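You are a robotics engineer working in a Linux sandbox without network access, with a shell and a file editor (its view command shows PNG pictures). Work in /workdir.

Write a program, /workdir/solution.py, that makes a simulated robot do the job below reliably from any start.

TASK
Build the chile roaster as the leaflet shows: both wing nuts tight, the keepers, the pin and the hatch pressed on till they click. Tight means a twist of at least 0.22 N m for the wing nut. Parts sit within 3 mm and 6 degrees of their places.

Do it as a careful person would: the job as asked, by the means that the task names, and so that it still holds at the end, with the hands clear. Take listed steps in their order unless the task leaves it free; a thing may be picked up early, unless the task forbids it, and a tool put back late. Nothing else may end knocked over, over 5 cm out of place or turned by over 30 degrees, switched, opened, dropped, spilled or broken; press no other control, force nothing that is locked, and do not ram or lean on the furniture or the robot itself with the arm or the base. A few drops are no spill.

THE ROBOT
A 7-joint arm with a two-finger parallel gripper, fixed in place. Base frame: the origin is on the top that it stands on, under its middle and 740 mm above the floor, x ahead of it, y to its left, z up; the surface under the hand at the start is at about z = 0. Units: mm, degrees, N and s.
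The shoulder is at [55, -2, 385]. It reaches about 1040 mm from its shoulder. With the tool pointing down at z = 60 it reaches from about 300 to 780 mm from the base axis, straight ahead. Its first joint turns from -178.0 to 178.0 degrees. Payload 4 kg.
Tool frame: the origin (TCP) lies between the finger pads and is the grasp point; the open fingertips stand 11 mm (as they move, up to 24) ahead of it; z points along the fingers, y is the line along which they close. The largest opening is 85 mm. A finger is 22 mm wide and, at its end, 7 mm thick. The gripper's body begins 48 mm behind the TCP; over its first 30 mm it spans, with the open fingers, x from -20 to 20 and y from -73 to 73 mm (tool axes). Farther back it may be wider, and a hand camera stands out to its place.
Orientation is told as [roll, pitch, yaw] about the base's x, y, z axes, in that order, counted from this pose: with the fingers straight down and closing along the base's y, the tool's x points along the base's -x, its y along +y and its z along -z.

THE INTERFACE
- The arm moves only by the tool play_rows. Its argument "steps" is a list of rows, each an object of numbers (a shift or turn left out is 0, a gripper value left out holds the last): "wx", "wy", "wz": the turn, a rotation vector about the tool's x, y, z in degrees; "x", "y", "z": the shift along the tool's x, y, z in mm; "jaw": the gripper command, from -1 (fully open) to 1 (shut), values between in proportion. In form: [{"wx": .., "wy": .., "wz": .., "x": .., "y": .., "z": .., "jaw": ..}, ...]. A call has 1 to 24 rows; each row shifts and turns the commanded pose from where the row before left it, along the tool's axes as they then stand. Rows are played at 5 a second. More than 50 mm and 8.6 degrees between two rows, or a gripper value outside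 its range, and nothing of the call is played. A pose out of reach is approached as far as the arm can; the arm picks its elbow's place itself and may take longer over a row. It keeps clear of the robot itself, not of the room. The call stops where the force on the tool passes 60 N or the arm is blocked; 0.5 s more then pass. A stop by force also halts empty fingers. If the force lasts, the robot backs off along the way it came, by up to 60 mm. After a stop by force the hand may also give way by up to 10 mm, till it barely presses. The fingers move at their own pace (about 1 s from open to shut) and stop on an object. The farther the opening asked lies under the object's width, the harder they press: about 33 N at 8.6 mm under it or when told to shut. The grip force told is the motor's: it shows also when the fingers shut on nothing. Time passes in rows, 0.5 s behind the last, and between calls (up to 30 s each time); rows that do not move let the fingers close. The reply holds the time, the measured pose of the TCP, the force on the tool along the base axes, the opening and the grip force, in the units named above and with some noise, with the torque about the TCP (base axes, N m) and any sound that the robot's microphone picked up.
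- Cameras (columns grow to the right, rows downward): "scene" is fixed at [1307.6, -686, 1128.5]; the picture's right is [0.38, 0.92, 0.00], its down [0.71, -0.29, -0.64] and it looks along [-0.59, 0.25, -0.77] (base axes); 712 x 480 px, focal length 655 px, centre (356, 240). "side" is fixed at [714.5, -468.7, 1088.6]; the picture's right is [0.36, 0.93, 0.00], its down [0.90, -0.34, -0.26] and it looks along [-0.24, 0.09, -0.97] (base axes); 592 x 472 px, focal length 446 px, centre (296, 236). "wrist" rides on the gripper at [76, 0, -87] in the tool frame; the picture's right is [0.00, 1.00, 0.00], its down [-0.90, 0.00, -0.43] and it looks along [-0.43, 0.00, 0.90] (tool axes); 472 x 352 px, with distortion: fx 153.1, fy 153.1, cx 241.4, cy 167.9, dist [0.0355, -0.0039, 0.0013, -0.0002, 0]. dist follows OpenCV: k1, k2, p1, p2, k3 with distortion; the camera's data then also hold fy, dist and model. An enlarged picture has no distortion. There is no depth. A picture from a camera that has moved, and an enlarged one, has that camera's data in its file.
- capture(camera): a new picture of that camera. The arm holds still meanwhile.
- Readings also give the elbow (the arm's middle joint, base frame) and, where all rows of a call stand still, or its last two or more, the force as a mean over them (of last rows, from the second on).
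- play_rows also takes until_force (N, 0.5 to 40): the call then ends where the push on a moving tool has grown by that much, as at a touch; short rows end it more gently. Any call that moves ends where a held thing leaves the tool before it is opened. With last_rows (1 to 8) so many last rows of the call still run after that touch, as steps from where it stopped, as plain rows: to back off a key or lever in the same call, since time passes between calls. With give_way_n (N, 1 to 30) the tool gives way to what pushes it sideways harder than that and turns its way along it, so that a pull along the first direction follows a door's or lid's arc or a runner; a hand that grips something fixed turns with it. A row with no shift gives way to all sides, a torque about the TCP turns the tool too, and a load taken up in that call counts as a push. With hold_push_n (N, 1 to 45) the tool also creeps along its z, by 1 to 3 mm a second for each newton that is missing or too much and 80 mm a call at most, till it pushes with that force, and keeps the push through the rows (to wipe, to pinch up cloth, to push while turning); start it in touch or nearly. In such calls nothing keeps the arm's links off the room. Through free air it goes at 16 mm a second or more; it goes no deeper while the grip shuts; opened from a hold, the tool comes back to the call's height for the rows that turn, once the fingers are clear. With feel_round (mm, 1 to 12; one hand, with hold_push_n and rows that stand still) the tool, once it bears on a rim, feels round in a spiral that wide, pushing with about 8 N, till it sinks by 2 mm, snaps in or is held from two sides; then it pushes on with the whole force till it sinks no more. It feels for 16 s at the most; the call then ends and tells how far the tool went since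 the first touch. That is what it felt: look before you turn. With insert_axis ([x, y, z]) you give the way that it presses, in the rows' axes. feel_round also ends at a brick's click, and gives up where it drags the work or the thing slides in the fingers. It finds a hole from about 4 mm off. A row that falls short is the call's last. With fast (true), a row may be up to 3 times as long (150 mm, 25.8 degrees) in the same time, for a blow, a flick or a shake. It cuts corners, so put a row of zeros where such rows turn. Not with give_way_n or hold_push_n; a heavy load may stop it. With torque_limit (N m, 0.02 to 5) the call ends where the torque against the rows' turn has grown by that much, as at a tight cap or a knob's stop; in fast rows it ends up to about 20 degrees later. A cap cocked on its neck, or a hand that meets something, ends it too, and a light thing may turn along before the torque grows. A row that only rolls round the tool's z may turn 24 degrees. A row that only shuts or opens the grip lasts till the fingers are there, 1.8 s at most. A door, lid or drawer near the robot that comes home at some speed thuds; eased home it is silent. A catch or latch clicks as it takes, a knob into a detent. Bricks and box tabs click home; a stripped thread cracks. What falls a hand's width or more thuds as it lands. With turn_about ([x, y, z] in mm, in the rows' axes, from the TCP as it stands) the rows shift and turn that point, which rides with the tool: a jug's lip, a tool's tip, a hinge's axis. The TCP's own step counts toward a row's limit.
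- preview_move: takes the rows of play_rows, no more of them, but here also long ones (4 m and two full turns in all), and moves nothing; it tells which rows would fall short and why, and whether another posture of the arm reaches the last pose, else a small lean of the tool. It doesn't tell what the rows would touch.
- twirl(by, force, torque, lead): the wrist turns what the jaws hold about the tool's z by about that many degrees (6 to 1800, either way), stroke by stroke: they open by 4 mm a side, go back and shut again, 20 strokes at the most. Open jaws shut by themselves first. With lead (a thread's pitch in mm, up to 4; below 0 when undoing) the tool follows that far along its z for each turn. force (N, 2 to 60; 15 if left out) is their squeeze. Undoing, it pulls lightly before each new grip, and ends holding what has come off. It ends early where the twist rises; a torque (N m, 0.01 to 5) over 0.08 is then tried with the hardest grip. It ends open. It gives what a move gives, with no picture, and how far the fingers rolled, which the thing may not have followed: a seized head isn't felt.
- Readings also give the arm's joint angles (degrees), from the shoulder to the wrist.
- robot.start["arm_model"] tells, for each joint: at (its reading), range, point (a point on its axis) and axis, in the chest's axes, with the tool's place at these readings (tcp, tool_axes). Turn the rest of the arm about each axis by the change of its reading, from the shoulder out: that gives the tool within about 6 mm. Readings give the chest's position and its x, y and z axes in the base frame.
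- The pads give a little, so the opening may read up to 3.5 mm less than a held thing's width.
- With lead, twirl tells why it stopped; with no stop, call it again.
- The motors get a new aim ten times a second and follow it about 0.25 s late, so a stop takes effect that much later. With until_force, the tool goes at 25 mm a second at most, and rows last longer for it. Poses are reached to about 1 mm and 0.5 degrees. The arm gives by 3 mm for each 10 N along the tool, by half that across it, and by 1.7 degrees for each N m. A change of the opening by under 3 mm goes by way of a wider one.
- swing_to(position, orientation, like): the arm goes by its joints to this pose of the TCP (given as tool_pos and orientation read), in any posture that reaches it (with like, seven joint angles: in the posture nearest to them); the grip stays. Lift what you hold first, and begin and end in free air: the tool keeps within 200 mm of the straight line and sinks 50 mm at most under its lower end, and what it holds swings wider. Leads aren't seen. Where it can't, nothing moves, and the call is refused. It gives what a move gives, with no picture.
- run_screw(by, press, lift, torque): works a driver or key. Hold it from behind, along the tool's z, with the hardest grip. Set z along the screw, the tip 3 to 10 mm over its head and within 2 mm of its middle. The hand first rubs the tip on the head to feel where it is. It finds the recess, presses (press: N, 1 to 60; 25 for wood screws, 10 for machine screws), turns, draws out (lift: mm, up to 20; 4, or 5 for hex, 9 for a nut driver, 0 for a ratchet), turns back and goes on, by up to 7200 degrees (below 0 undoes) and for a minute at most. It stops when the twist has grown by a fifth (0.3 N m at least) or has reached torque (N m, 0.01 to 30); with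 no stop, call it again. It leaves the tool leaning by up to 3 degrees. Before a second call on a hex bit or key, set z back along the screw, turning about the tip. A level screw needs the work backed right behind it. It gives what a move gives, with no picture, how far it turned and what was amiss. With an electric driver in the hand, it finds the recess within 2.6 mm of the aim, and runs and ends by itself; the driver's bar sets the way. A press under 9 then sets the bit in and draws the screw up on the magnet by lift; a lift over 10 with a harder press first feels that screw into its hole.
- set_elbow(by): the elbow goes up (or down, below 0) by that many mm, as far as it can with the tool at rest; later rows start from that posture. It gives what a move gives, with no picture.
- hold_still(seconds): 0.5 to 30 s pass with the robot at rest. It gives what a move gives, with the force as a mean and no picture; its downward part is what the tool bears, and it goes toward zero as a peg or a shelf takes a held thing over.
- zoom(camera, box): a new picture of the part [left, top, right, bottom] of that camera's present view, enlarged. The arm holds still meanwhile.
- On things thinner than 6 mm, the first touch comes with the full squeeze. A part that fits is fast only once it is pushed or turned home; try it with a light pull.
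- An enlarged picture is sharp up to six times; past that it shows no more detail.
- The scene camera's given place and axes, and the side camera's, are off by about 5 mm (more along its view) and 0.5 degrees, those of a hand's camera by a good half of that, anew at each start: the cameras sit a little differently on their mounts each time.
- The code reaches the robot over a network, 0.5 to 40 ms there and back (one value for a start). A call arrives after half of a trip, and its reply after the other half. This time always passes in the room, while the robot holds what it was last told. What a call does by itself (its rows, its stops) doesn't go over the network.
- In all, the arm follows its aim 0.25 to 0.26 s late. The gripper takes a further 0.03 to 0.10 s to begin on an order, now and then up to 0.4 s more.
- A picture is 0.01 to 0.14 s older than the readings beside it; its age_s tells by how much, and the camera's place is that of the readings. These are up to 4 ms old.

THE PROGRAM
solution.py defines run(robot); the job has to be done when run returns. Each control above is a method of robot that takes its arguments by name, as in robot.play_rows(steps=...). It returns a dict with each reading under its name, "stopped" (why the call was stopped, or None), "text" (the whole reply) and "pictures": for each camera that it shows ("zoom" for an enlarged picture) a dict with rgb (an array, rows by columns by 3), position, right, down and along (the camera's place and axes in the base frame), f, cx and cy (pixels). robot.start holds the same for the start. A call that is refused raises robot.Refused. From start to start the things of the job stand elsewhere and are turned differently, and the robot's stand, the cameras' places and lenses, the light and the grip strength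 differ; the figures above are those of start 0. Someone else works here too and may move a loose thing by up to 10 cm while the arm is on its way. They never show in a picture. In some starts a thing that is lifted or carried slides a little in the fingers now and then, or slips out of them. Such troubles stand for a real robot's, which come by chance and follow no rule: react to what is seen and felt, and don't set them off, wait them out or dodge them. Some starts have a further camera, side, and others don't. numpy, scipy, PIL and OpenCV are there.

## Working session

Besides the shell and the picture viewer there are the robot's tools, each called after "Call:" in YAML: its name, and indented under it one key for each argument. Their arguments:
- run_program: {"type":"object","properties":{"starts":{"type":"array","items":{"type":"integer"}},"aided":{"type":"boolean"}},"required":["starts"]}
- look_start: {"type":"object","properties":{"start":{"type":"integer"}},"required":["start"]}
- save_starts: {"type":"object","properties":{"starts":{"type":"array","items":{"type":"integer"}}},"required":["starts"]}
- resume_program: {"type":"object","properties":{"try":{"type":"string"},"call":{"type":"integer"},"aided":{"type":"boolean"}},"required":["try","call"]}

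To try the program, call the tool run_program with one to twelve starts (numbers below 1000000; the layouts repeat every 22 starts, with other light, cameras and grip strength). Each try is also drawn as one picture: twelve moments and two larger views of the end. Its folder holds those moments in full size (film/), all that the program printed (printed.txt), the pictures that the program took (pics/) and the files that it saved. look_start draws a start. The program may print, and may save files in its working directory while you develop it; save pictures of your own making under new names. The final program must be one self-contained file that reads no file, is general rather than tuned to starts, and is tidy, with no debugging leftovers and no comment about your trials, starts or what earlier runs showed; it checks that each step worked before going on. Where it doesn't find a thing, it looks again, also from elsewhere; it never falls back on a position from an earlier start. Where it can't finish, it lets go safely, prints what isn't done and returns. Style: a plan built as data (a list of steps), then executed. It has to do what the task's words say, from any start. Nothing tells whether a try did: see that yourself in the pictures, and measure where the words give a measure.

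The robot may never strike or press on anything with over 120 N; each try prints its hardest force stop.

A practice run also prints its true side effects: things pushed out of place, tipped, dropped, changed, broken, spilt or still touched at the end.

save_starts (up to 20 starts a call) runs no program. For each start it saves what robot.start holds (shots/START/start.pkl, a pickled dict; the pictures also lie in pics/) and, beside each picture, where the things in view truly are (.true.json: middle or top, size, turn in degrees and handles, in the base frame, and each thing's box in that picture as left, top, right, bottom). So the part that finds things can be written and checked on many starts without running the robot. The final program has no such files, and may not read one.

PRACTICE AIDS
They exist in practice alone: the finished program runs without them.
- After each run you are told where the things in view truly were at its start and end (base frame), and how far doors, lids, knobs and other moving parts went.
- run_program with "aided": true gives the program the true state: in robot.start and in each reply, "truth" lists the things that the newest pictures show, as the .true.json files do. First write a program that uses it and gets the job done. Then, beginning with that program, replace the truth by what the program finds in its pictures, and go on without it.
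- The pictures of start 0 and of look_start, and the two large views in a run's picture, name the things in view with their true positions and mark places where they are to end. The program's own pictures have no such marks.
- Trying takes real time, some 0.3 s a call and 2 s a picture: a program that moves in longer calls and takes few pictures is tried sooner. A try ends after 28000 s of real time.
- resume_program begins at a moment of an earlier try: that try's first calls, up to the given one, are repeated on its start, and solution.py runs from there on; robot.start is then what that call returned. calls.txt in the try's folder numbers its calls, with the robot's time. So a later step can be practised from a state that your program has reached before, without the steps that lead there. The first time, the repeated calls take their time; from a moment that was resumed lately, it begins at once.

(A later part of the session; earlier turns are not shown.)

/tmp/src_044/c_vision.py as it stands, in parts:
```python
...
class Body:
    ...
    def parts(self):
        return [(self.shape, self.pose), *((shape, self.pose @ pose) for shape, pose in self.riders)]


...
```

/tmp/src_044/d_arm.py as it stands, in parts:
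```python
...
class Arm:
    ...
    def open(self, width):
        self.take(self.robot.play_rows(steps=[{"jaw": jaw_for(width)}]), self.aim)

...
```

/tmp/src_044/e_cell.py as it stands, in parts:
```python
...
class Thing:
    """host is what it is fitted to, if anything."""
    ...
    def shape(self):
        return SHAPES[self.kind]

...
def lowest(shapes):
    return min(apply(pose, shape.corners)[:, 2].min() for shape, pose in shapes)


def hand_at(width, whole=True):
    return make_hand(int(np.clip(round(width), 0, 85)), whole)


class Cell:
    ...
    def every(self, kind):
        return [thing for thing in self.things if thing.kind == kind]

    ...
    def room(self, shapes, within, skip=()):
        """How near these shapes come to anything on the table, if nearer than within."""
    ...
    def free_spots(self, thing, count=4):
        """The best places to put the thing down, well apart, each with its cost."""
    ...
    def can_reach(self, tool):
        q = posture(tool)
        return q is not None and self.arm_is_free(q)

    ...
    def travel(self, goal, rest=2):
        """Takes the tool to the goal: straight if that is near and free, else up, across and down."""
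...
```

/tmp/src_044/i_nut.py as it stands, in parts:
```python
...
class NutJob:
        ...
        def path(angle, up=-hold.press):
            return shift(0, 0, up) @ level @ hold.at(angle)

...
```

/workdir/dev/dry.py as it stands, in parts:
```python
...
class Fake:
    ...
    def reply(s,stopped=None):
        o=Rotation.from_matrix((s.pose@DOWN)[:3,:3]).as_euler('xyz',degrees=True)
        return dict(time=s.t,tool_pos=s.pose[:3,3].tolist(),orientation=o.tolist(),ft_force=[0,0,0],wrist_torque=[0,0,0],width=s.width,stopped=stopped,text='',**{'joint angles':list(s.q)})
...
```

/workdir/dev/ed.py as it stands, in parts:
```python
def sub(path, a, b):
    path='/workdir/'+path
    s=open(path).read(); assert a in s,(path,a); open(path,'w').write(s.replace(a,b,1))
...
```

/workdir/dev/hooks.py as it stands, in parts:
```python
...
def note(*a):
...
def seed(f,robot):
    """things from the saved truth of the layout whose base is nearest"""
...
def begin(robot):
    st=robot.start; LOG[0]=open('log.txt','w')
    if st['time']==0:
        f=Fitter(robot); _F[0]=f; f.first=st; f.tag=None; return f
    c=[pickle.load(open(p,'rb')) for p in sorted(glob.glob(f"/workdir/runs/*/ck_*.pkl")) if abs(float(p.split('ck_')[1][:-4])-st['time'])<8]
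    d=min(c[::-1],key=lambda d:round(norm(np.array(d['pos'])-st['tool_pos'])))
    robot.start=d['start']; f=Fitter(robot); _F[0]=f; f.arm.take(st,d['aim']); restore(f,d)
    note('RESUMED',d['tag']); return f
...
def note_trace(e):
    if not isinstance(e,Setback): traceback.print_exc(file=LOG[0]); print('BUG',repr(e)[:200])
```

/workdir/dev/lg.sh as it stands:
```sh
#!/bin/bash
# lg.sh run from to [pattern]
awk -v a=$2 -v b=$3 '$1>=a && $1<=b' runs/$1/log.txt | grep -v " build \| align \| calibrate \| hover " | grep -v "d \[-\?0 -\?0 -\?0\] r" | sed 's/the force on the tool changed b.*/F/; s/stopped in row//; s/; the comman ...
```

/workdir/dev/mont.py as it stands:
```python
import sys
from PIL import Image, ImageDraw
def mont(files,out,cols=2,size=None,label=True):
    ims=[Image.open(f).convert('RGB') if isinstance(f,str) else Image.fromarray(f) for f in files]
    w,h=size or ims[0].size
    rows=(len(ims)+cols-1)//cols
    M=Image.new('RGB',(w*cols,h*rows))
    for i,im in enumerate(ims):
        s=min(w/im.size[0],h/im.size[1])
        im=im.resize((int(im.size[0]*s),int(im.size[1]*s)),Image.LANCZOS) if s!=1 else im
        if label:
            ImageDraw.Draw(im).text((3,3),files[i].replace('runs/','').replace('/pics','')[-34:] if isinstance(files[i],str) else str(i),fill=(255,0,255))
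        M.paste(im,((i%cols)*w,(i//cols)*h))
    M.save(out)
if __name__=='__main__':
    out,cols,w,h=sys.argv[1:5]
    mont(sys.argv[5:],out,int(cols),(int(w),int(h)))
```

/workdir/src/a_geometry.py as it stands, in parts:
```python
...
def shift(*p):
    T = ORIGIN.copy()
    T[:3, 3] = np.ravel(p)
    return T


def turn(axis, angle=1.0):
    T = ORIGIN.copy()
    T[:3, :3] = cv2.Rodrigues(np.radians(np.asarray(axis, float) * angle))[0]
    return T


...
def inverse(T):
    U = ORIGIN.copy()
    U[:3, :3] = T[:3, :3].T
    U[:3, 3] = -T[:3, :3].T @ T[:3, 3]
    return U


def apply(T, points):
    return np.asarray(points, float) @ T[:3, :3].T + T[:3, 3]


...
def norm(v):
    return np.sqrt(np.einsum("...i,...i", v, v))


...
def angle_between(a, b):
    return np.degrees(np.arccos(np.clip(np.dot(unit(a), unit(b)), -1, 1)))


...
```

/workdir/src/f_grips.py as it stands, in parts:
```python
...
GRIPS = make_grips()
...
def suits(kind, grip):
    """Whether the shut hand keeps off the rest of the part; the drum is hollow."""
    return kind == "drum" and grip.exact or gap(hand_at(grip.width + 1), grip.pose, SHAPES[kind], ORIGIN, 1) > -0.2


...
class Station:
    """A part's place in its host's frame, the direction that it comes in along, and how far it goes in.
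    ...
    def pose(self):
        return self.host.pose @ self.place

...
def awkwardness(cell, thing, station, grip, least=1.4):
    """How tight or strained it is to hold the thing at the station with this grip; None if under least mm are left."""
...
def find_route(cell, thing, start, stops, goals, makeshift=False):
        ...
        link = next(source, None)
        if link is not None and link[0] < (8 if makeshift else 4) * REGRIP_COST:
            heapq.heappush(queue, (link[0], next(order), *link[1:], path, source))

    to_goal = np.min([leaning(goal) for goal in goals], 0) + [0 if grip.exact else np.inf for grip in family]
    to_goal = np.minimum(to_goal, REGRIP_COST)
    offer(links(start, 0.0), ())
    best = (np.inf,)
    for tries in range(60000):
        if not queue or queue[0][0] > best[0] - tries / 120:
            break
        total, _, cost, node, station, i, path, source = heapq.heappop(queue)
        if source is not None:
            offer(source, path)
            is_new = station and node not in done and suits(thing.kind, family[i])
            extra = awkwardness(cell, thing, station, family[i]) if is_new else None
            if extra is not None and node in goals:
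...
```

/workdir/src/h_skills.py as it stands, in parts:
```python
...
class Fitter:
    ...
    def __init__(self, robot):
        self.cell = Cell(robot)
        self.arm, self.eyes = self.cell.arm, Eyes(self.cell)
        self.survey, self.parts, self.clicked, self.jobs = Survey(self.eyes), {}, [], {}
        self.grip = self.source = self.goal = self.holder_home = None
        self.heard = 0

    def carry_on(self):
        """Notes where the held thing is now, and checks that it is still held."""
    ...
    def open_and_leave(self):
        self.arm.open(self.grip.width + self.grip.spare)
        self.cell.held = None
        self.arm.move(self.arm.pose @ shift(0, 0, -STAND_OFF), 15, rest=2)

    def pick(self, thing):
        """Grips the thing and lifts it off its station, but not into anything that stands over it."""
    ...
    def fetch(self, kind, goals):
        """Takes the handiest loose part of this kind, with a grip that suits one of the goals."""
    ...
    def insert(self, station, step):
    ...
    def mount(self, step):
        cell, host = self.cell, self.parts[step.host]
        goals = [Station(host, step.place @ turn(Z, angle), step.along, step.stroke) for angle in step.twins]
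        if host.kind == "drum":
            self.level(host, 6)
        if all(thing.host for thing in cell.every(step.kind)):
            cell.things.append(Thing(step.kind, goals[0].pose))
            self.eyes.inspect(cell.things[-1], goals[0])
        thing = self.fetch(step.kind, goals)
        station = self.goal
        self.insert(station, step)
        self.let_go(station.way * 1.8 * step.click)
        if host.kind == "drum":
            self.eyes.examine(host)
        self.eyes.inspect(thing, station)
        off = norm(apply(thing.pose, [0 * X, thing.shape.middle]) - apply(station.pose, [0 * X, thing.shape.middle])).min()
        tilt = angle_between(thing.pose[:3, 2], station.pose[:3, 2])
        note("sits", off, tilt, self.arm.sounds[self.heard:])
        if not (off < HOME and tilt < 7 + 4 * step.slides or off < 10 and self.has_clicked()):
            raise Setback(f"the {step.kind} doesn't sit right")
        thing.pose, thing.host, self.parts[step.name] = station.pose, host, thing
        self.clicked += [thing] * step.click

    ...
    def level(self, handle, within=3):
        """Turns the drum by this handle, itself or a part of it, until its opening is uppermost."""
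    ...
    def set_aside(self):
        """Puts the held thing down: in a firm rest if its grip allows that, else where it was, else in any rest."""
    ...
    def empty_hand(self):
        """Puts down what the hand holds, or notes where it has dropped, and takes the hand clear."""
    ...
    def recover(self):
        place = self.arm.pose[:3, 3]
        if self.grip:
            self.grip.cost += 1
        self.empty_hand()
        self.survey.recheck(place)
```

```bash
cd /workdir; cat > /tmp/e4.py <<'EOF'
import sys; sys.path.insert(0,'dev')
from ed import *
G='src/f_grips.py'; H='src/h_skills.py'
sub(H,'''            self.level(host, 6)
''','''            self.level(host, 2.5 if step in self.begun else 6)
        self.begun.add(step)
''')
sub(H,'''        self.heard = 0

''','''        self.heard, self.begun = 0, set()

''')
sub(G,'for tries in range(60000):','for tries in range(100000):')
EOF
python /tmp/e4.py
cat > dev/tumble.py <<'EOF'
"""practice only: tips parts over on purpose and has the program fetch them"""
def tumble(f,thing,steep=65):
    c=f.cell; src=Station(c.one('stand'),thing.pose,stroke=6); fam=GRIPS[thing.kind][:]; random.shuffle(fam)
    spot=c.free_spots(thing)[0][1]
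    for g in fam:
        lean=angle_between((thing.pose@g.pose)[:3,2],-Z)
        if not (g.exact and g.cost<1.6 and 10<lean<50 and g.width>5 and suits(thing.kind,g) and awkwardness(c,thing,src,g,2.5) is not None): continue
        for _ in range(150):
            tool=turn(Z,random.uniform(0,360))@turn(Y,random.uniform(40,60))@turn(Z,random.uniform(0,360))@DOWN
            P=tool@inverse(g.pose)
            if angle_between(P[:3,2],Z)<steep: continue
            tool=shift(np.r_[spot,0]-apply(P,thing.shape.middle))@tool
            sh=lambda t:[(hand_at(g.width+g.spare),t),(thing.shape,t@inverse(g.pose))]
            tool=shift(0,0,12-lowest(sh(tool)))@tool
            if all(c.can_reach(t) and c.room(sh(t),15,[thing])>=15 for t in (tool,tool@shift(0,0,-70),shift(0,0,60)@tool)): break
        else: continue
        f.source,f.grip,f.goal=src,g,src
        f.pick(thing); c.travel(tool); f.open_and_leave(); c.things.remove(thing); return True
    return False
def trials(robot,kinds):
    global WSLOPE
    f=begin(robot); PLAN[0].do(f); c=f.cell; base=f.parts['base']
    hosts={'base':base}
    for st in PLAN[1:]:
        if isinstance(st,Fit): hosts[st.name]=Thing(st.kind,hosts[st.host].pose@st.place)
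    for kind in kinds:
        st=[s for s in PLAN if isinstance(s,Fit) and s.kind==kind][0]
        goals=[Station(hosts[st.host],st.place@turn(Z,a),st.along,st.stroke) for a in st.twins]
        if kind=='nut': goals=[replace(g,place=shift(0,0,12)@g.place) for g in goals]
        try:
            if not any(tumble(f,t,{'drum':45}.get(kind,65)) for t in sorted(c.every(kind),key=lambda t:abs(norm(t.middle)-500))): note('NOTUMBLE',kind); continue
            before=list(c.things); f.recover()
        except Setback as e:
            note('TUMBLE FAILED',e)
            with contextlib.suppress(Setback): f.recover()
            continue
        WSLOPE=random.choice([0,0.3,0.6]); t0=f.arm.reply['time']
        others=[t for t in before if t.kind==kind]
        new=[t for t in c.every(kind) if t not in others]
        note('TRIAL',kind,[t.pose[2,:3] for t in new],'slope',WSLOPE)
        for t in others: t.host=c.one('stand')
        for n in range(5):
            try:
                if n: f.recover()
                t=f.fetch(kind,goals); f.set_aside(); note('RESULT',kind,'ok',n,f.arm.reply['time']-t0); break
            except Exception as e:
                note_trace(e); note('SETBACK',kind,e)
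        else:
            note('RESULT',kind,'FAILED')
            with contextlib.suppress(Setback): f.recover()
        for t in others: t.host=None
        if f.arm.reply['time']>STOP: break
    f.empty_hand()
EOF
cat > solution.py <<'EOF'
exec(open('/workdir/dev/core.py').read())
keep_views=lambda v:None
exec(open('/workdir/dev/tumble.py').read())
STOP=720; LIMIT[0]=1000
def run(robot):
    random.seed(robot.start['tool_pos'][0])
    trials(robot,['nut',random.choice(['keeper','upright']),'nut','nut',random.choice(['keeper','upright']),'nut','nut'])
EOF
python dev/dry.py 5 13 | cut -c1-400
```

```text
5 err1.1nut upr:0>0 upr:15>15 nut:0>0 nut:0>0 spr:30>30,0>0 dru:0>0 kee:0>0 kee:0>0 cra:15>15 steer1 pin:30>60 hat:0>0 steer1 sim 516
13 err1.4nut upr:0>0 upr:0>0 nut:0>0 nut:0>0 spr:15>15 dru:20>20 kee:0>0 kee:0>0 cra:29>64 steer1 pin:0>0 hat:15>15 steer1 sim 467
```

Call:
run_program:
  starts: [137,139,141,143,168,147]
  aided: true

```text
start 137: the program ran to its end; ended at 881 s after 745 calls; force stops 0; side effects: none; picture: runs/045_start137/film.png
truly, at the start (base frame, mm): roaster base middle [390.0, 385.0, 19.0], turned 180.0 degrees; roaster upright middle [417.0, 247.0, 56.0], turned -76.0 degrees; roaster upright middle [573.0, 502.0, 56.0], turned 85.0 degrees; flame spreader middle [766.0, 372.0, 8.0], turned -32.0 degrees; mesh drum middle [70.0, 271.0, 46.0], turned -171.0 degrees; crank middle [-19.0, 502.0, 35.0], turned -67.0 degrees; wing nut middle [325.0, 278.0, 11.0], turned 60.0 degrees; axle keeper middle [161.0, 433.0, 9.0], turned -26.0 degrees; wing nut middle [656.0, 305.0, 11.0], turned 102.0 degrees; axle keeper middle [630.0, 400.0, 9.0], turned -61.0 degrees; drum hatch middle [549.0, 235.0, 15.0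], turned -73.0 degrees; linch pin middle [381.0, 468.0, 7.0], turned 23.0 degrees; crank holder middle [45.0, 440.0, 46.0], turned 180.0 degrees
truly, at the end (base frame, mm): roaster base middle [390.0, 385.0, 19.0], turned 180.0 degrees; roaster upright middle [417.0, 247.0, 56.0], turned -76.0 degrees; roaster upright middle [573.0, 502.0, 56.0], turned 85.0 degrees; flame spreader middle [766.0, 372.0, 8.0], turned -32.0 degrees; mesh drum middle [70.0, 271.0, 46.0], turned -171.0 degrees; crank middle [-19.0, 502.0, 35.0], turned -67.0 degrees; wing nut middle [276.0, 234.0, 7.0], turned -39.0 degrees; axle keeper middle [161.0, 440.0, 9.0], turned 0.0 degrees; wing nut middle [695.0, 288.0, 7.0], turned -154.0 degrees; axle keeper middle [630.0, 400.0, 9.0], turned -61.0 degrees; drum hatch middle [549.0, 235.0, 15.0], turned -73.0 degrees; linch pin middle [381.0, 468.0, 7.0], turned 23.0 degrees; chile roaster leaflet middle [457.0, 40.0, 133.0], turned -175.0 degrees

start 139: the program ran to its end; ended at 844 s after 710 calls; force stops 0; side effects: none; picture: runs/045_start139/film.png
truly, at the start (base frame, mm): roaster base middle [513.0, -39.0, 19.0], turned 135.0 degrees; roaster upright middle [487.0, 209.0, 56.0], turned 9.0 degrees; roaster upright middle [665.0, -29.0, 56.0], turned -133.0 degrees; flame spreader middle [613.0, -318.0, 8.0], turned -130.0 degrees; mesh drum middle [208.0, 106.0, 46.0], turned 126.0 degrees; crank middle [423.0, 208.0, 10.0], turned -69.0 degrees; wing nut middle [617.0, 59.0, 11.0], turned -52.0 degrees; axle keeper middle [324.0, -51.0, 9.0], turned -119.0 degrees; wing nut middle [361.0, -143.0, 11.0], turned -170.0 degrees; axle keeper middle [829.0, -240.0, 9.0], turned 43.0 degrees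; drum hatch middle [471.0, -202.0, 15.0], turned 49.0 degrees; linch pin middle [366.0, 292.0, 19.0], turned 83.0 degrees; crank holder middle [313.0, 206.0, 46.0], turned 159.0 degrees
truly, at the end (base frame, mm): roaster base middle [513.0, -39.0, 19.0], turned 135.0 degrees; roaster upright middle [721.0, -179.0, 56.0], turned 180.0 degrees; roaster upright middle [665.0, -29.0, 56.0], turned -133.0 degrees; flame spreader middle [613.0, -318.0, 8.0], turned -130.0 degrees; mesh drum middle [208.0, 106.0, 46.0], turned 126.0 degrees; crank middle [423.0, 208.0, 10.0], turned -69.0 degrees; wing nut middle [403.0, -114.0, 7.0], turned 45.0 degrees; axle keeper middle [339.0, -148.0, 9.0], turned -130.0 degrees; wing nut middle [536.0, -247.0, 7.0], turned 16.0 degrees; axle keeper middle [829.0, -240.0, 9.0], turned 43.0 degrees; drum hatch middle [471.0, -202.0, 15.0], turned 49.0 degrees; linch pin middle [366.0, 292.0, 19.0], turned 83.0 degrees; chile roaster leaflet middle [309.0, -288.0, 133.0], turned 135.0 degrees; crank holder middle [313.0, 206.0, 46.0], turned 159.0 degrees

start 141: the program ran to its end; ended at 802 s after 526 calls; force stops 0; side effects: none; picture: runs/045_start141/film.png
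truly, at the start (base frame, mm): roaster base middle [180.0, 513.0, 19.0], turned -135.0 degrees; roaster upright middle [-7.0, 364.0, 56.0], turned 102.0 degrees; roaster upright middle [389.0, 841.0, 56.0], turned 129.0 degrees; flame spreader middle [464.0, 690.0, 8.0], turned 89.0 degrees; mesh drum middle [200.0, 335.0, 46.0], turned -136.0 degrees; crank middle [-170.0, 259.0, 35.0], turned 90.0 degrees; wing nut middle [331.0, 655.0, 11.0], turned -70.0 degrees; axle keeper middle [111.0, 601.0, 9.0], turned 58.0 degrees; wing nut middle [-80.0, 476.0, 11.0], turned 163.0 degrees; axle keeper middle [300.0, 463.0, 9.0], turned -130.0 degrees; drum hatch middle [387.0, 514.0, 15.0], turned -134.0 degrees; linch pin middle [-96.0, 218.0, 19.0], turned -91.0 degrees; chile roaster leaflet middle [422.0, 258.0, 133.0], turned -142.0 degrees; crank holder middle [-103.0, 308.0, 46.0], turned -135.0 degrees
truly, at the end (base frame, mm): roaster base middle [180.0, 513.0, 19.0], turned -135.0 degrees; roaster upright middle [-40.0, 399.0, 56.0], turned 0.0 degrees; roaster upright middle [389.0, 841.0, 56.0], turned 129.0 degrees; flame spreader middle [464.0, 690.0, 8.0], turned 89.0 degrees; mesh drum middle [200.0, 335.0, 46.0], turned -136.0 degrees; crank middle [-170.0, 259.0, 35.0], turned 90.0 degrees; wing nut middle [420.0, 440.0, 11.0], turned -180.0 degrees; axle keeper middle [59.0, 320.0, 8.0], turned -135.0 degrees; wing nut middle [341.0, 380.0, 11.0], turned 0.0 degrees; axle keeper middle [300.0, 463.0, 9.0], turned -130.0 degrees; drum hatch middle [387.0, 514.0, 15.0], turned -134.0 degrees; linch pin middle [-96.0, 218.0, 19.0], turned -91.0 degrees; chile roaster leaflet middle [422.0, 258.0, 133.0], turned -142.0 degrees

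start 143: the program ran to its end; ended at 740 s after 586 calls; force stops 0; side effects: none; picture: runs/045_start143/film.png
truly, at the start (base frame, mm): roaster base middle [386.0, 365.0, 19.0], turned 178.0 degrees; roaster upright middle [167.0, 344.0, 56.0], turned -27.0 degrees; roaster upright middle [757.0, 352.0, 56.0], turned -76.0 degrees; flame spreader middle [611.0, 226.0, 8.0], turned -16.0 degrees; mesh drum middle [252.0, 199.0, 46.0], turned 5.0 degrees; crank middle [52.0, 507.0, 10.0], turned -86.0 degrees; wing nut middle [54.0, 490.0, 11.0], turned -157.0 degrees; axle keeper middle [147.0, 489.0, 9.0], turned 106.0 degrees; wing nut middle [590.0, 441.0, 11.0], turned 94.0 degrees; axle keeper middle [415.0, 226.0, 9.0], turned -28.0 degrees; drum hatch middle [742.0, 183.0, 15.0], turned 97.0 degrees; linch pin middle [-55.0, 358.0, 19.0], turned 142.0 degrees; crank holder middle [45.0, 390.0, 46.0], turned 180.0 degrees
truly, at the end (base frame, mm): roaster base middle [386.0, 365.0, 19.0], turned 178.0 degrees; roaster upright middle [140.0, 424.0, 56.0], turned -134.0 degrees; roaster upright middle [757.0, 352.0, 56.0], turned -76.0 degrees; flame spreader middle [611.0, 226.0, 8.0], turned -16.0 degrees; mesh drum middle [256.0, 164.0, 46.0], turned 25.0 degrees; crank middle [52.0, 507.0, 10.0], turned -86.0 degrees; wing nut middle [54.0, 490.0, 11.0], turned -157.0 degrees; axle keeper middle [147.0, 489.0, 9.0], turned 106.0 degrees; wing nut middle [620.0, 340.0, 11.0], turned 180.0 degrees; axle keeper middle [415.0, 226.0, 9.0], turned -28.0 degrees; drum hatch middle [742.0, 183.0, 15.0], turned 97.0 degrees; linch pin middle [-55.0, 358.0, 19.0], turned 142.0 degrees; chile roaster leaflet middle [424.0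, 15.0, 133.0], turned -179.0 degrees

start 168: the program ran to its end; ended at 700 s after 579 calls; force stops 0; side effects: none; picture: runs/045_start168/film.png
truly, at the start (base frame, mm): roaster base middle [440.0, 385.0, 19.0], turned 180.0 degrees; roaster upright middle [175.0, 494.0, 56.0], turned 145.0 degrees; roaster upright middle [701.0, 397.0, 56.0], turned -54.0 degrees; flame spreader middle [826.0, 362.0, 8.0], turned 110.0 degrees; mesh drum middle [153.0, 267.0, 46.0], turned 178.0 degrees; crank middle [10.0, 373.0, 35.0], turned -27.0 degrees; wing nut middle [348.0, 515.0, 11.0], turned 92.0 degrees; axle keeper middle [295.0, 512.0, 9.0], turned -51.0 degrees; wing nut middle [407.0, 508.0, 11.0], turned -162.0 degrees; axle keeper middle [452.0, 249.0, 9.0], turned -82.0 degrees; drum hatch middle [600.0, 230.0, 15.0], turned -158.0 degrees; linch pin middle [79.0, 504.0, 19.0], turned -177.0 degrees; crank holder middle [65.0, 425.0, 46.0], turned 177.0 degrees
truly, at the end (base frame, mm): roaster base middle [440.0, 385.0, 19.0], turned 180.0 degrees; roaster upright middle [175.0, 494.0, 56.0], turned 145.0 degrees; roaster upright middle [701.0, 397.0, 56.0], turned -54.0 degrees; flame spreader middle [826.0, 362.0, 8.0], turned 110.0 degrees; mesh drum middle [153.0, 267.0, 46.0], turned 178.0 degrees; crank middle [10.0, 373.0, 35.0], turned -27.0 degrees; wing nut middle [357.0, 239.0, 7.0], turned -41.0 degrees; axle keeper middle [295.0, 512.0, 9.0], turned -51.0 degrees; wing nut middle [215.0, 413.0, 7.0], turned 116.0 degrees; axle keeper middle [460.0, 241.0, 8.0], turned 180.0 degrees; drum hatch middle [600.0, 230.0, 15.0], turned -158.0 degrees; linch pin middle [79.0, 504.0, 19.0], turned -177.0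 degrees; crank holder middle [65.0, 425.0, 46.0], turned 177.0 degrees; chile roaster leaflet middle [364.0, 67.0, 133.0], turned -179.0 degrees

start 147: the program ran to its end; ended at 847 s after 552 calls; force stops 0; side effects: none; picture: runs/045_start147/film.png
truly, at the start (base frame, mm): roaster base middle [557.0, 180.0, 19.0], turned -177.0 degrees; roaster upright middle [506.0, 353.0, 56.0], turned 123.0 degrees; roaster upright middle [808.0, 392.0, 56.0], turned -56.0 degrees; flame spreader middle [638.0, 374.0, 8.0], turned 84.0 degrees; mesh drum middle [233.0, 173.0, 46.0], turned 174.0 degrees; crank middle [98.0, 442.0, 35.0], turned 104.0 degrees; wing nut middle [276.0, 291.0, 11.0], turned 22.0 degrees; axle keeper middle [342.0, 334.0, 9.0], turned -3.0 degrees; wing nut middle [422.0, 442.0, 11.0], turned -17.0 degrees; axle keeper middle [411.0, 382.0, 9.0], turned 14.0 degrees; drum hatch middle [830.0, 76.0, 15.0], turned -170.0 degrees; linch pin middle [78.0, 309.0, 7.0], turned 10.0 degrees; crank holder middle [145.0, 340.0, 46.0], turned 180.0 degrees
truly, at the end (base frame, mm): roaster base middle [557.0, 180.0, 19.0], turned -177.0 degrees; roaster upright middle [506.0, 353.0, 56.0], turned 123.0 degrees; roaster upright middle [808.0, 392.0, 56.0], turned -56.0 degrees; flame spreader middle [638.0, 374.0, 8.0], turned 84.0 degrees; mesh drum middle [233.0, 173.0, 46.0], turned 174.0 degrees; crank middle [98.0, 442.0, 35.0], turned 104.0 degrees; wing nut middle [259.0, 380.0, 11.0], turned -180.0 degrees; axle keeper middle [340.0, 300.0, 8.0], turned 0.0 degrees; wing nut middle [422.0, 442.0, 11.0], turned -17.0 degrees; axle keeper middle [411.0, 382.0, 9.0], turned 14.0 degrees; drum hatch middle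 [830.0, 76.0, 15.0], turned -170.0 degrees; linch pin middle [78.0, 309.0, 7.0], turned 10.0 degrees; crank holder middle [145.0, 340.0, 46.0], turned 180.0 degrees
```

```bash
cd /workdir; for r in runs/045_start*; do echo "== $r"; grep "TRIAL\|RESULT\|SETBACK\|TUMBLE\| route \|Trace\|Error" $r/log.txt | cut -c1-120; done | head -150
```

```text
== runs/045_start137
130 TRIAL nut ([-0 0 1]) slope 0.6
130 route nut 0.01 lean 0 0.01 14 22 True [-0 0 1] [-0 -0 1]
160 RESULT nut ok 0 30.1
191 TRIAL keeper ([-0 0 1]) slope 0
191 route keeper 0.12 lean 0.01 0.01 43.8 22 True [-0 0 1] [-0 -0 1]
221 RESULT keeper ok 0 29.8
264 TRIAL nut ([0.31 -0.95 -0.02]) slope 0.3
291 SETBACK nut no grip leads the nut to its place
320 SETBACK nut no grip leads the nut to its place
350 SETBACK nut no grip leads the nut to its place
382 SETBACK nut no grip leads the nut to its place
411 SETBACK nut no grip leads the nut to its place
411 RESULT nut FAILED
462 TRIAL nut ([0 -0 1]) slope 0
462 route nut 0.01 lean 0.01 0.01 14 22 True [0 -0 1] [0 0 1]
502 RESULT nut ok 0 39.3
539 TRIAL keeper ([-1 0 0]) slope 0.3
539 route keeper 6.12 lean 45 45 43.8 22 True [-1 0 0] [-0 -0 1]
567 RESULT keeper ok 0 28
613 TRIAL nut ([-0.31 -0.95 -0.02]) slope 0.3
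613 route nut 30.01 lean 5.57 91.26 35 10 False [-0.31 -0.95 -0.02] [0 0 1]
661 route nut 0.01 lean 0.01 0.01 14 22 True [0 -0 1] [-0 -0 1]
696 RESULT nut ok 0 82.6
723 TRIAL nut ([-0.31 -0.95 -0.02]) slope 0
747 SETBACK nut no grip leads the nut to its place
777 SETBACK nut no grip leads the nut to its place
808 SETBACK nut no grip leads the nut to its place
839 SETBACK nut no grip leads the nut to its place
870 SETBACK nut no grip leads the nut to its place
870 RESULT nut FAILED
== runs/045_start139
144 TRIAL nut ([-0.31 -0.95 -0.02]) slope 0
144 SETBACK nut no grip leads the nut to its place
156 SETBACK nut no grip leads the nut to its place
170 SETBACK nut no grip leads the nut to its place
184 SETBACK nut no grip leads the nut to its place
197 SETBACK nut no grip leads the nut to its place
197 RESULT nut FAILED
275 TRIAL upright ([-0.05 -0.96 -0.27]) slope 0.6
275 route upright 24.73 lean 2.89 0.31 5.8 30 False [-0.05 -0.96 -0.27] [0 -0.97 -0.25]
297 route upright 5.63 lean 59.74 44.96 5.8 30 True [-0 -0.97 -0.25] [-0 -0 1]
332 RESULT upright ok 0 57.7
374 TRIAL nut ([0.31 -0.95 -0.02]) slope 0.6
374 route nut 33.43 lean 11.03 91.25 35 10 False [0.31 -0.95 -0.02] [0 0 1]
424 route nut 0.01 lean 0 0.04 14 22 True [0 -0 1] [0 0 1]
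453 RESULT nut ok 0 79.8
512 TRIAL nut ([0 0 1]) slope 0.3
512 route nut 0.01 lean 0.02 0.04 14 22 True [0 0 1] [-0 -0 1]
536 RESULT nut ok 0 23.8
548 TUMBLE FAILED the fingers missed the keeper
614 TRIAL nut ([0 0 1]) slope 0.3
614 route nut 0.01 lean 0.01 0.04 14 22 True [0 0 1] [-0 -0 1]
638 RESULT nut ok 0 23.6
675 TRIAL nut ([0.31 -0.95 -0.02]) slope 0
705 SETBACK nut no grip leads the nut to its place
737 SETBACK nut no grip leads the nut to its place
769 SETBACK nut no grip leads the nut to its place
801 SETBACK nut no grip leads the nut to its place
834 SETBACK nut no grip leads the nut to its place
834 RESULT nut FAILED
== runs/045_start141
130 TRIAL nut ([0.31 -0.95 -0.02]) slope 0.3
130 route nut 33.63 lean 5.57 91.27 35 10 False [0.31 -0.95 -0.02] [0 0 1]
172 route nut 0.01 lean 0.01 0.11 14 22 True [-0 -0 1] [-0 0 1]
210 RESULT nut ok 0 79.2
247 TRIAL upright ([0 0 1]) slope 0.3
247 route upright 0.92 lean 0.12 0.11 5.8 30 True [0 0 1] [0 0 1]
280 RESULT upright ok 0 32.2
332 TRIAL nut ([-0.31 -0.95 -0.02]) slope 0.3
332 route nut 35.18 lean 5.56 91.26 35 10 False [-0.31 -0.95 -0.02] [0 0 1]
383 route nut 0.01 lean 0.01 0.11 14 22 True [0 -0 1] [-0 0 1]
416 RESULT nut ok 0 83.4
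465 TRIAL nut ([0 0 1]) slope 0.3
465 route nut 0.01 lean 0 0.11 14 22 True [0 0 1] [-0 0 1]
498 RESULT nut ok 0 32.7
541 TRIAL keeper ([0 -0 1]) slope 0.6
541 route keeper 0.57 lean 0.01 0.11 43.8 22 True [0 -0 1] [0 0 1]
576 RESULT keeper ok 0 35.5
640 TRIAL nut ([-0 -0 1]) slope 0.3
640 route nut 0.01 lean 0.03 0.11 14 22 True [-0 -0 1] [0 -0 1]
671 RESULT nut ok 0 30.8
710 TRIAL nut ([0.31 -0.95 -0.02]) slope 0.3
710 route nut 33.8 lean 5.56 91.26 35 10 False [0.31 -0.95 -0.02] [0 0 1]
763 route nut 0.01 lean 0.01 0.11 14 22 True [-0 -0 1] [-0 0 1]
795 RESULT nut ok 0 85.2
== runs/045_start143
111 TRIAL nut ([0 -0 1]) slope 0.6
111 route nut 0.01 lean 0.02 0.06 14 22 True [0 -0 1] [0 0 1]
140 RESULT nut ok 0 29.4
174 TRIAL upright ([1 0 0]) slope 0
174 route upright 35.77 lean 29.99 90 4.8 22 False [1 0 0] [0 0 1]
238 SETBACK upright the upright isn't where it was
340 SETBACK upright no upright is found
362 route upright 24.73 lean 41.11 41.11 4.8 22 False [0.75 0 0.66] [0.75 0 0.66]
413 SETBACK upright the upright isn't where it was
422 route upright 35.11 lean 14.99 90 4.8 22 False [1 0 -0] [0 0 1]
485 SETBACK upright the upright isn't where it was
504 route upright 28.38 lean 15 15 16.01 12 False [0.52 0 0.85] [0.52 0 0.85]
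548 SETBACK upright the upright isn't where it was
548 RESULT upright FAILED
629 TRIAL nut ([-0 0 1]) slope 0.3
629 route nut 0.01 lean 0.02 0.06 14 22 True [-0 0 1] [-0 -0 1]
654 RESULT nut ok 0 25.7
700 TRIAL nut ([0 0 1]) slope 0.6
700 route nut 0.01 lean 0.01 0.06 14 22 True [0 0 1] [0 0 1]
734 RESULT nut ok 0 33.4
== runs/045_start147
150 TRIAL nut ([0 0 1]) slope 0.3
150 route nut 0.01 lean 0.02 0.14 14 22 True [0 0 1] [0 0 1]
173 RESULT nut ok 0 22.7
195 TRIAL keeper ([0 -0 1]) slope 0
195 route keeper 0 lean 0.03 0.14 43.8 22 True [0 -0 1] [-0 -0 1]
226 RESULT keeper ok 0 30.6
268 TRIAL nut ([-0.05 -0.81 -0.58]) slope 0.6
306 SETBACK nut no grip leads the nut to its place
315 route nut 30.13 lean 11.03 91.25 35 10 False [0.31 -0.95 -0.02] [0 0 1]
353 route nut 0.01 lean 0.01 0.14 14 22 True [0 -0 1] [0 0 1]
391 RESULT nut ok 1 122.3
438 TRIAL nut ([0.31 -0.95 -0.02]) slope 0.3
438 route nut 30.7 lean 5.57 91.26 35 10 False [0.31 -0.95 -0.02] [0 0 1]
470 route nut 0.01 lean 0 0.14 14 22 True [0 -0 1] [0 0 1]
505 RESULT nut ok 0 67
541 TRIAL keeper ([-0 0 1]) slope 0.3
541 route keeper 0 lean 0.06 0.14 43.8 22 True [-0 0 1] [-0 -0 1]
587 RESULT keeper ok 0 45.4
629 TRIAL nut ([-0.31 -0.95 -0.02]) slope 0.3
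629 route nut 30.16 lean 5.56 91.26 35 10 False [-0.31 -0.95 -0.02] [0 0 1]
686 route nut 0.01 lean 0.02 0.14 14 22 True [0 -0 1] [-0 -0 1]
720 RESULT nut ok 0 90.8
764 TRIAL nut ([0.3 -0.95 0]) slope 0.6
764 route nut 30.43 lean 10.85 89.79 35 10 False [0.3 -0.95 0] [0 0 1]
818 route nut 0.01 lean 0.02 0.14 14 22 True [0 -0 1] [0 0 1]
841 RESULT nut ok 0 76.5
== runs/045_start168
111 TRIAL nut ([0.31 -0.95 -0.02]) slope 0
136 SETBACK nut no grip leads the nut to its place
168 SETBACK nut no grip leads the nut to its place
200 SETBACK nut no grip leads the nut to its place
231 SETBACK nut no grip leads the nut to its place
266 SETBACK nut no grip leads the nut to its place
266 RESULT nut FAILED
340 TRIAL keeper ([-0 0 1]) slope 0.6
340 route keeper 0 lean 0.02 0.03 43.8 22 True [-0 0 1] [0 -0 1]
376 RESULT keeper ok 0 36.4
432 TRIAL nut ([-0.31 -0.95 -0.02]) slope 0.3
432 route nut 34.32 lean 5.57 91.26 35 10 False [-0.31 -0.95 -0.02] [0 0 1]
465 route nut 0.01 lean 0.02 0.03 14 22 True [-0 -0 1] [0 -0 1]
492 RESULT nut ok 0 59.9
542 TRIAL nut ([0.02 -0.87 -0.5]) slope 0.6
```

```bash
cd /workdir; dev/lg.sh 045_start143 174 550 | grep -v "  way\|d \[0 0 0\]" | head -50; dev/lg.sh 045_start137 255 330 | grep -v "  way"| head -12; dev/lg.sh 045_start168 530 700 | grep -v "  way" | head -30
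```

```text
174 spot upright 0.77 [116.95 444.58 27.95] [1 0 0]
174 TRIAL upright ([1 0 0]) slope 0
174 route upright 35.77 lean 29.99 90 4.8 22 False [1 0 0] [0 0 1]
212 fit32 upright d [-0.59 0.94 -0.02] r [-0.08 -0.05 -0.12] sup 0.92 377 
218 gripped 5 4.8 [-0.04 -0.15 0.06] [-0.03 -0.2 0.28]
234 pushed 2.5 (-0.07 [0.31 0.08 0]) [-0.3 -0.1 -1.2] 5  F
238 fit33 upright d [0.52 -0.83 0.01] r [-0.02 0.02 4.23] sup 0.27 426 
238 fit34 upright d [2.73 -2.28 0.07] r [-0.05 0.04 2.51] sup 0.27 1281 
238 SETBACK upright the upright isn't where it was
249 spot upright 0.26 [478.12 133.78 56] [0 0 1]
249 spot upright 0.26 [478.12 133.78 56] [0 0 1]
272 spot upright 0.26 [481.98 120.04 54.94] [0.94 -0.05 0.35]
272 spot upright 0.26 [481.98 120.04 54.94] [0.94 -0.05 0.35]
303 spot upright 0.23 [477.63 143.26 60.77] [-0.1 -0.04 0.99]
303 spot upright 0.23 [477.63 143.26 60.77] [-0.1 -0.04 0.99]
324 spot upright 0.45 [482.19 130.34 59.7] [0.84 -0.01 0.54]
324 spot upright 0.45 [482.19 130.34 59.7] [0.84 -0.01 0.54]
340 closer upright 0.43 [483.49 129.47 58.69] [0.85 0.03 0.53]
340 spot upright 0.2 [475.88 149.66 62.52] [-0.09 -0 1]
340 SETBACK upright no upright is found
348 spot upright 0.61 [482.58 133.61 57.68] [0.75 0 0.66]
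348 spot upright 0.61 [482.58 133.61 57.68] [0.75 0 0.66]
362 closer upright 0.41 [482.89 129.77 58.95] [0.84 0.04 0.54]
362 route upright 24.73 lean 41.11 41.11 4.8 22 False [0.75 0 0.66] [0.75 0 0.66]
392 fit59 upright d [-0.61 0.05 0.44] r [-0.05 -0.35 0.23] sup 0.92 748 
398 gripped 4.9 4.8 [-0.29 0.1 0.84] [-0.04 0.3 0.01]
409 pushed 2.5 (0.93 [-0.14 -0.13 0]) [0.2 0.2 -2.5] 4.9  F
413 fit60 upright d [1.22 2.71 -0.23] r [2.05 -0.96 -3.88] sup 0.15 1330 
413 SETBACK upright the upright isn't where it was
422 spot upright 0.79 [159.57 399.93 27.92] [1 0 -0]
422 route upright 35.11 lean 14.99 90 4.8 22 False [1 0 -0] [0 0 1]
462 fit73 upright d [-0.22 0.76 -0.01] r [-0.06 -0.05 0.01] sup 0.88 364 
467 gripped 4.7 4.8 [0.2 -0.81 -0.33] [0.23 -0.33 0.07]
481 pushed 2.5 (-0.23 [0.09 0.2 0]) [-0.2 -0.4 -1.3] 4.7  F
485 fit74 upright d [3.89 -7.98 0.02] r [-0.03 -0.04 0.33] sup 0.29 425 
485 fit75 upright d [-0.76 -3.22 -0.02] r [-2.03 -3.66 2.46] sup 0.25 1288 
485 SETBACK upright the upright isn't where it was
493 spot upright 0.69 [164.68 269.13 62.34] [0.52 0 0.85]
493 spot upright 0.69 [164.68 269.13 62.34] [0.52 0 0.85]
504 closer upright 0.67 [164.79 269.12 62.59] [0.52 0 0.85]
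504 route upright 28.38 lean 15 15 16.01 12 False [0.52 0 0.85] [0.52 0 0.85]
525 fit88 upright d [-0.29 -0.17 -0.47] r [0.36 -0.3 0.25] sup 0.89 1301 
530 gripped 18.4 16.01 [0.4 0.52 -0.06] [0 0.26 0.11]
544 pushed 2.5 (8.02 [0.02 0.56 0]) [-0.4 0.1 0.5] 6.2  F
548 fit89 upright d [-2.99 0.36 -0.07] r [0.84 1.35 -0.75] sup 0.15 1226 
548 SETBACK upright the upright isn't where it was
548 RESULT upright FAILED
264 spot nut 0.65 [274.41 187.32 7.25] [0.31 -0.95 -0.02]
264 TRIAL nut ([0.31 -0.95 -0.02]) slope 0.3
290 shove [10.26 28.19 0] [10.16 29.19 0.38] 0 [-0.3 -0.7 0.5] None
291 SETBACK nut no grip leads the nut to its place
300 spot nut 0.62 [280.08 202.47 7.23] [-0.31 -0.95 -0.02]
318 shove [10.26 28.19 0] [10.89 29.44 1.68] 0 [0.6 -0.9 0.6] None
320 SETBACK nut no grip leads the nut to its place
329 spot nut 0.65 [286.19 217.78 7.24] [-0.31 -0.95 -0.02]
530 spot nut 0.58 [198.12 355.88 7.27] [0.03 -0.85 -0.53]
530 spot nut 0.58 [198.12 355.88 7.27] [0.03 -0.85 -0.53]
542 closer nut 0.66 [198.32 355.7 7.15] [0.02 -0.87 -0.5]
542 TRIAL nut ([0.02 -0.87 -0.5]) slope 0.6
570 shove [-49.24 8.68 0] [-39.9 7.41 3.38] 0 [0 -0.4 0]  11: F
572 SETBACK nut no grip leads the nut to its place
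581 spot nut 0.72 [174.06 364.3 7.26] [0.31 -0.95 -0.02]
598 shove [-25.98 15 0] [-15.64 8.9 1.18] 0 [-0.5 -0.7 0.4]  6: F
599 SETBACK nut no grip leads the nut to its place
608 spot nut 0.75 [166.07 369.18 7.26] [0.31 -0.95 -0.02]
627 shove [51.42 61.28 0] [51.04 60.34 2.58] 0 [-0.6 -0.3 1.2] None
628 SETBACK nut no grip leads the nut to its place
637 spot nut 0.74 [211.79 417.21 7.25] [0.31 -0.95 -0.02]
637 route nut 53.19 lean 11.03 11.03 35 10 False [0.31 -0.95 -0.02] [0.31 -0.95 -0.02]
650 fit158 nut d [-0.32 0.2 0] r [0 -0.01 -0.69] sup 0.95 166 
656 gripped 24.9 35 [0.13 -2.91 -7.07] [-0.99 -0.04 6.86]
660 SETBACK nut the fingers missed the nut
668 spot nut 0.73 [213.44 416.04 7.27] [0.31 -0.95 -0.02]
668 route nut 52.27 lean 11.03 11.03 35 10 False [0.31 -0.95 -0.02] [0.31 -0.95 -0.02]
681 fit171 nut d [-0.43 -0.69 0] r [0 -0.01 -1.63] sup 0.94 166 
687 gripped 24.1 35 [-0.01 -3.64 -6.52] [-0.81 -0.02 6.51]
690 SETBACK nut the fingers missed the nut
690 RESULT nut FAILED
699 spot nut 0.75 [214.9 414.21 7.26] [0.31 -0.95 -0.02]
699 NOTUMBLE upright
699 NOTUMBLE nut
699 NOTUMBLE nut
```

```bash
cd /workdir; python dev/mont.py /tmp/m.png 2 900 340 runs/045_start143/fit034.jpg runs/045_start143/fit059.jpg runs/045_start143/fit075.jpg runs/045_start168/fit158.jpg >/dev/null; ls runs/045_start168/pics | tail -3
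```

```text
615_zoom.png
616_zoom.json
616_zoom.png
```

View /tmp/m.png

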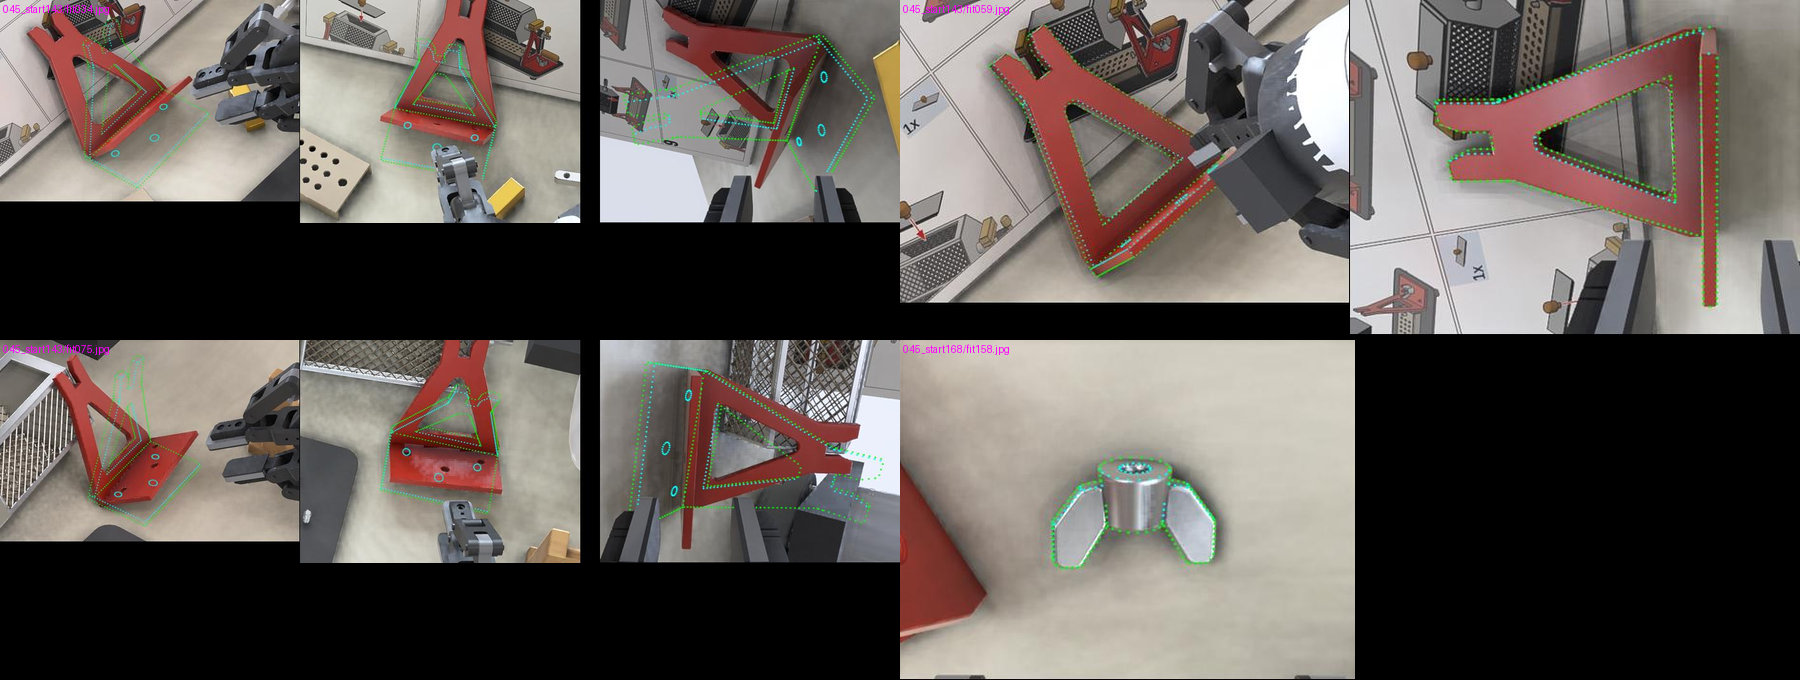

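```bash
cd /workdir; for r in runs/045_start*; do grep -A4 "route nut .* 35 10" $r/log.txt | grep "gripped\|pushed\|route" | cut -c1-100 | sed "s/^/${r: -3} /" | awk '/route/{printf "%s lean %s ",$1,$7} /gripped/{print $4,$6,$7,$8,$9,$10,$11}'; done; grep -h -A7 "route nut .* 91.2. 35 10" runs/045_start*/log.txt | grep "pushed\|fit" | cut -c1-90 | head -30
```

```text
137 lean 5.57 36 [0.6 0.15 -1.05] [-0.9 0.78 2.59]
139 lean 11.03 36.3 [-0.4 -1.94 -1.2] [-2.87 0.71 6.74]
141 lean 5.57 35.8 [0.16 -0.95 -1.14] [-0.02 1.1 2.38]
141 lean 5.56 35.6 [-0.42 0.74 -1.32] [-0.28 0.31 0.37]
141 lean 5.56 35.9 [-0.61 -0.08 -1.04] [-0.45 -0.07 0.81]
147 lean 11.03 36.1 [0.26 -0.52 -1.02] [-0.2 0.06 1.53]
147 lean 5.57 35.8 [-0.51 -1.73 -1.01] [1.49 0.6 3.18]
147 lean 5.56 36.1 [0.05 -0.3 -1.31] [-0.07 0.57 3.18]
147 lean 10.85 35.8 [-0.19 0.28 -1.08] [0.71 0.03 2.14]
168 lean 5.57 35.6 [-1.12 -1.32 -0.81] [-0.27 0.37 0.67]
168 lean 11.03 24.9 [0.13 -2.91 -7.07] [-0.99 -0.04 6.86]
168 lean 11.03 24.1 [-0.01 -3.64 -6.52] [-0.81 -0.02 6.51]
631 fit139 nut d [-0.74 -0.39 -0.01] r [-0 0.02 0.72] sup 0.93 175 
388 fit107 nut d [0.78 0.79 -0.01] r [0.01 -0.01 0.47] sup 0.88 178 
420 pushed 2.5 (1.63 [-0.5 0.06 0]) [-0.1 -0.2 0.6] 35.8  the force on the tool changed b
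424 fit108 nut d [-0.29 1.26 0] r [0 0 0.1] sup 0.91 168 
429 fit109 nut d [-0.15 -0.31 0] r [0.02 -0.01 -0.12] sup 0.99 136 
155 fit17 nut d [0.41 0.67 -0.01] r [-0.01 -0.01 0.92] sup 0.91 175 
168 pushed 2.5 (1.3 [-0.47 0.35 0]) [-0.1 0.2 0.9] 35.8  the force on the tool changed b
172 fit18 nut d [0.13 -1.2 0.01] r [0.01 0 0.18] sup 0.95 176 
352 fit49 nut d [-1.4 -0.93 -0.01] r [-0.01 0.02 -2.24] sup 0.87 178 
379 pushed 2.5 (0.42 [-0.71 -0.55 0]) [0.4 0.3 0.7] 35.6  the force on the tool changed b
730 fit111 nut d [-1.18 -0.12 -0] r [0.01 0 1.07] sup 0.87 175 
758 pushed 2.5 (0.62 [-0.02 0.95 0]) [0.6 -0.4 1.1] 35.5  the force on the tool changed b
763 fit112 nut d [1.42 -0.85 0] r [0.01 -0 -0.32] sup 0.93 179 
330 fit59 nut d [0.3 0.16 -0.01] r [0.01 -0.01 -0.72] sup 0.9 169 
349 pushed 2.5 (-0.25 [-0.4 0.67 0]) [-0.5 0 1.4] 36.1  the force on the tool changed b
353 fit60 nut d [-1.46 0.11 0] r [-0.01 0 2.82] sup 0.92 166 
444 fit76 nut d [0.64 0.13 -0.01] r [-0.02 0 -0.09] sup 0.93 175 
466 pushed 2.5 (-0.02 [0.85 0.06 0]) [0.4 0.1 0.1] 35.8  the force on the tool changed b
470 fit77 nut d [-0.8 0.29 -0] r [-0 0 1.63] sup 0.92 176 
652 fit108 nut d [0.23 -0.18 -0.01] r [-0 0 0.37] sup 0.86 175 
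682 pushed 2.5 (0.12 [-0.27 -0.46 0]) [0.1 -0.4 0.5] 36.1  the force on the tool changed b
686 fit109 nut d [0.36 2.33 0] r [0.01 0.01 -0.27] sup 0.93 176 
438 fit105 nut d [0.23 0.16 -0] r [-0.01 0.01 -1.19] sup 0.87 175 
462 pushed 2.5 (-0.6 [0.65 -0.45 0]) [-0.4 0.9 0.9] 35.6  the force on the tool changed b
465 fit106 nut d [0.6 0.51 0] r [-0 0.02 -0.16] sup 0.97 176 
470 fit107 nut d [-0.11 0.37 0] r [-0.01 -0.02 0.5] sup 0.96 136 
```

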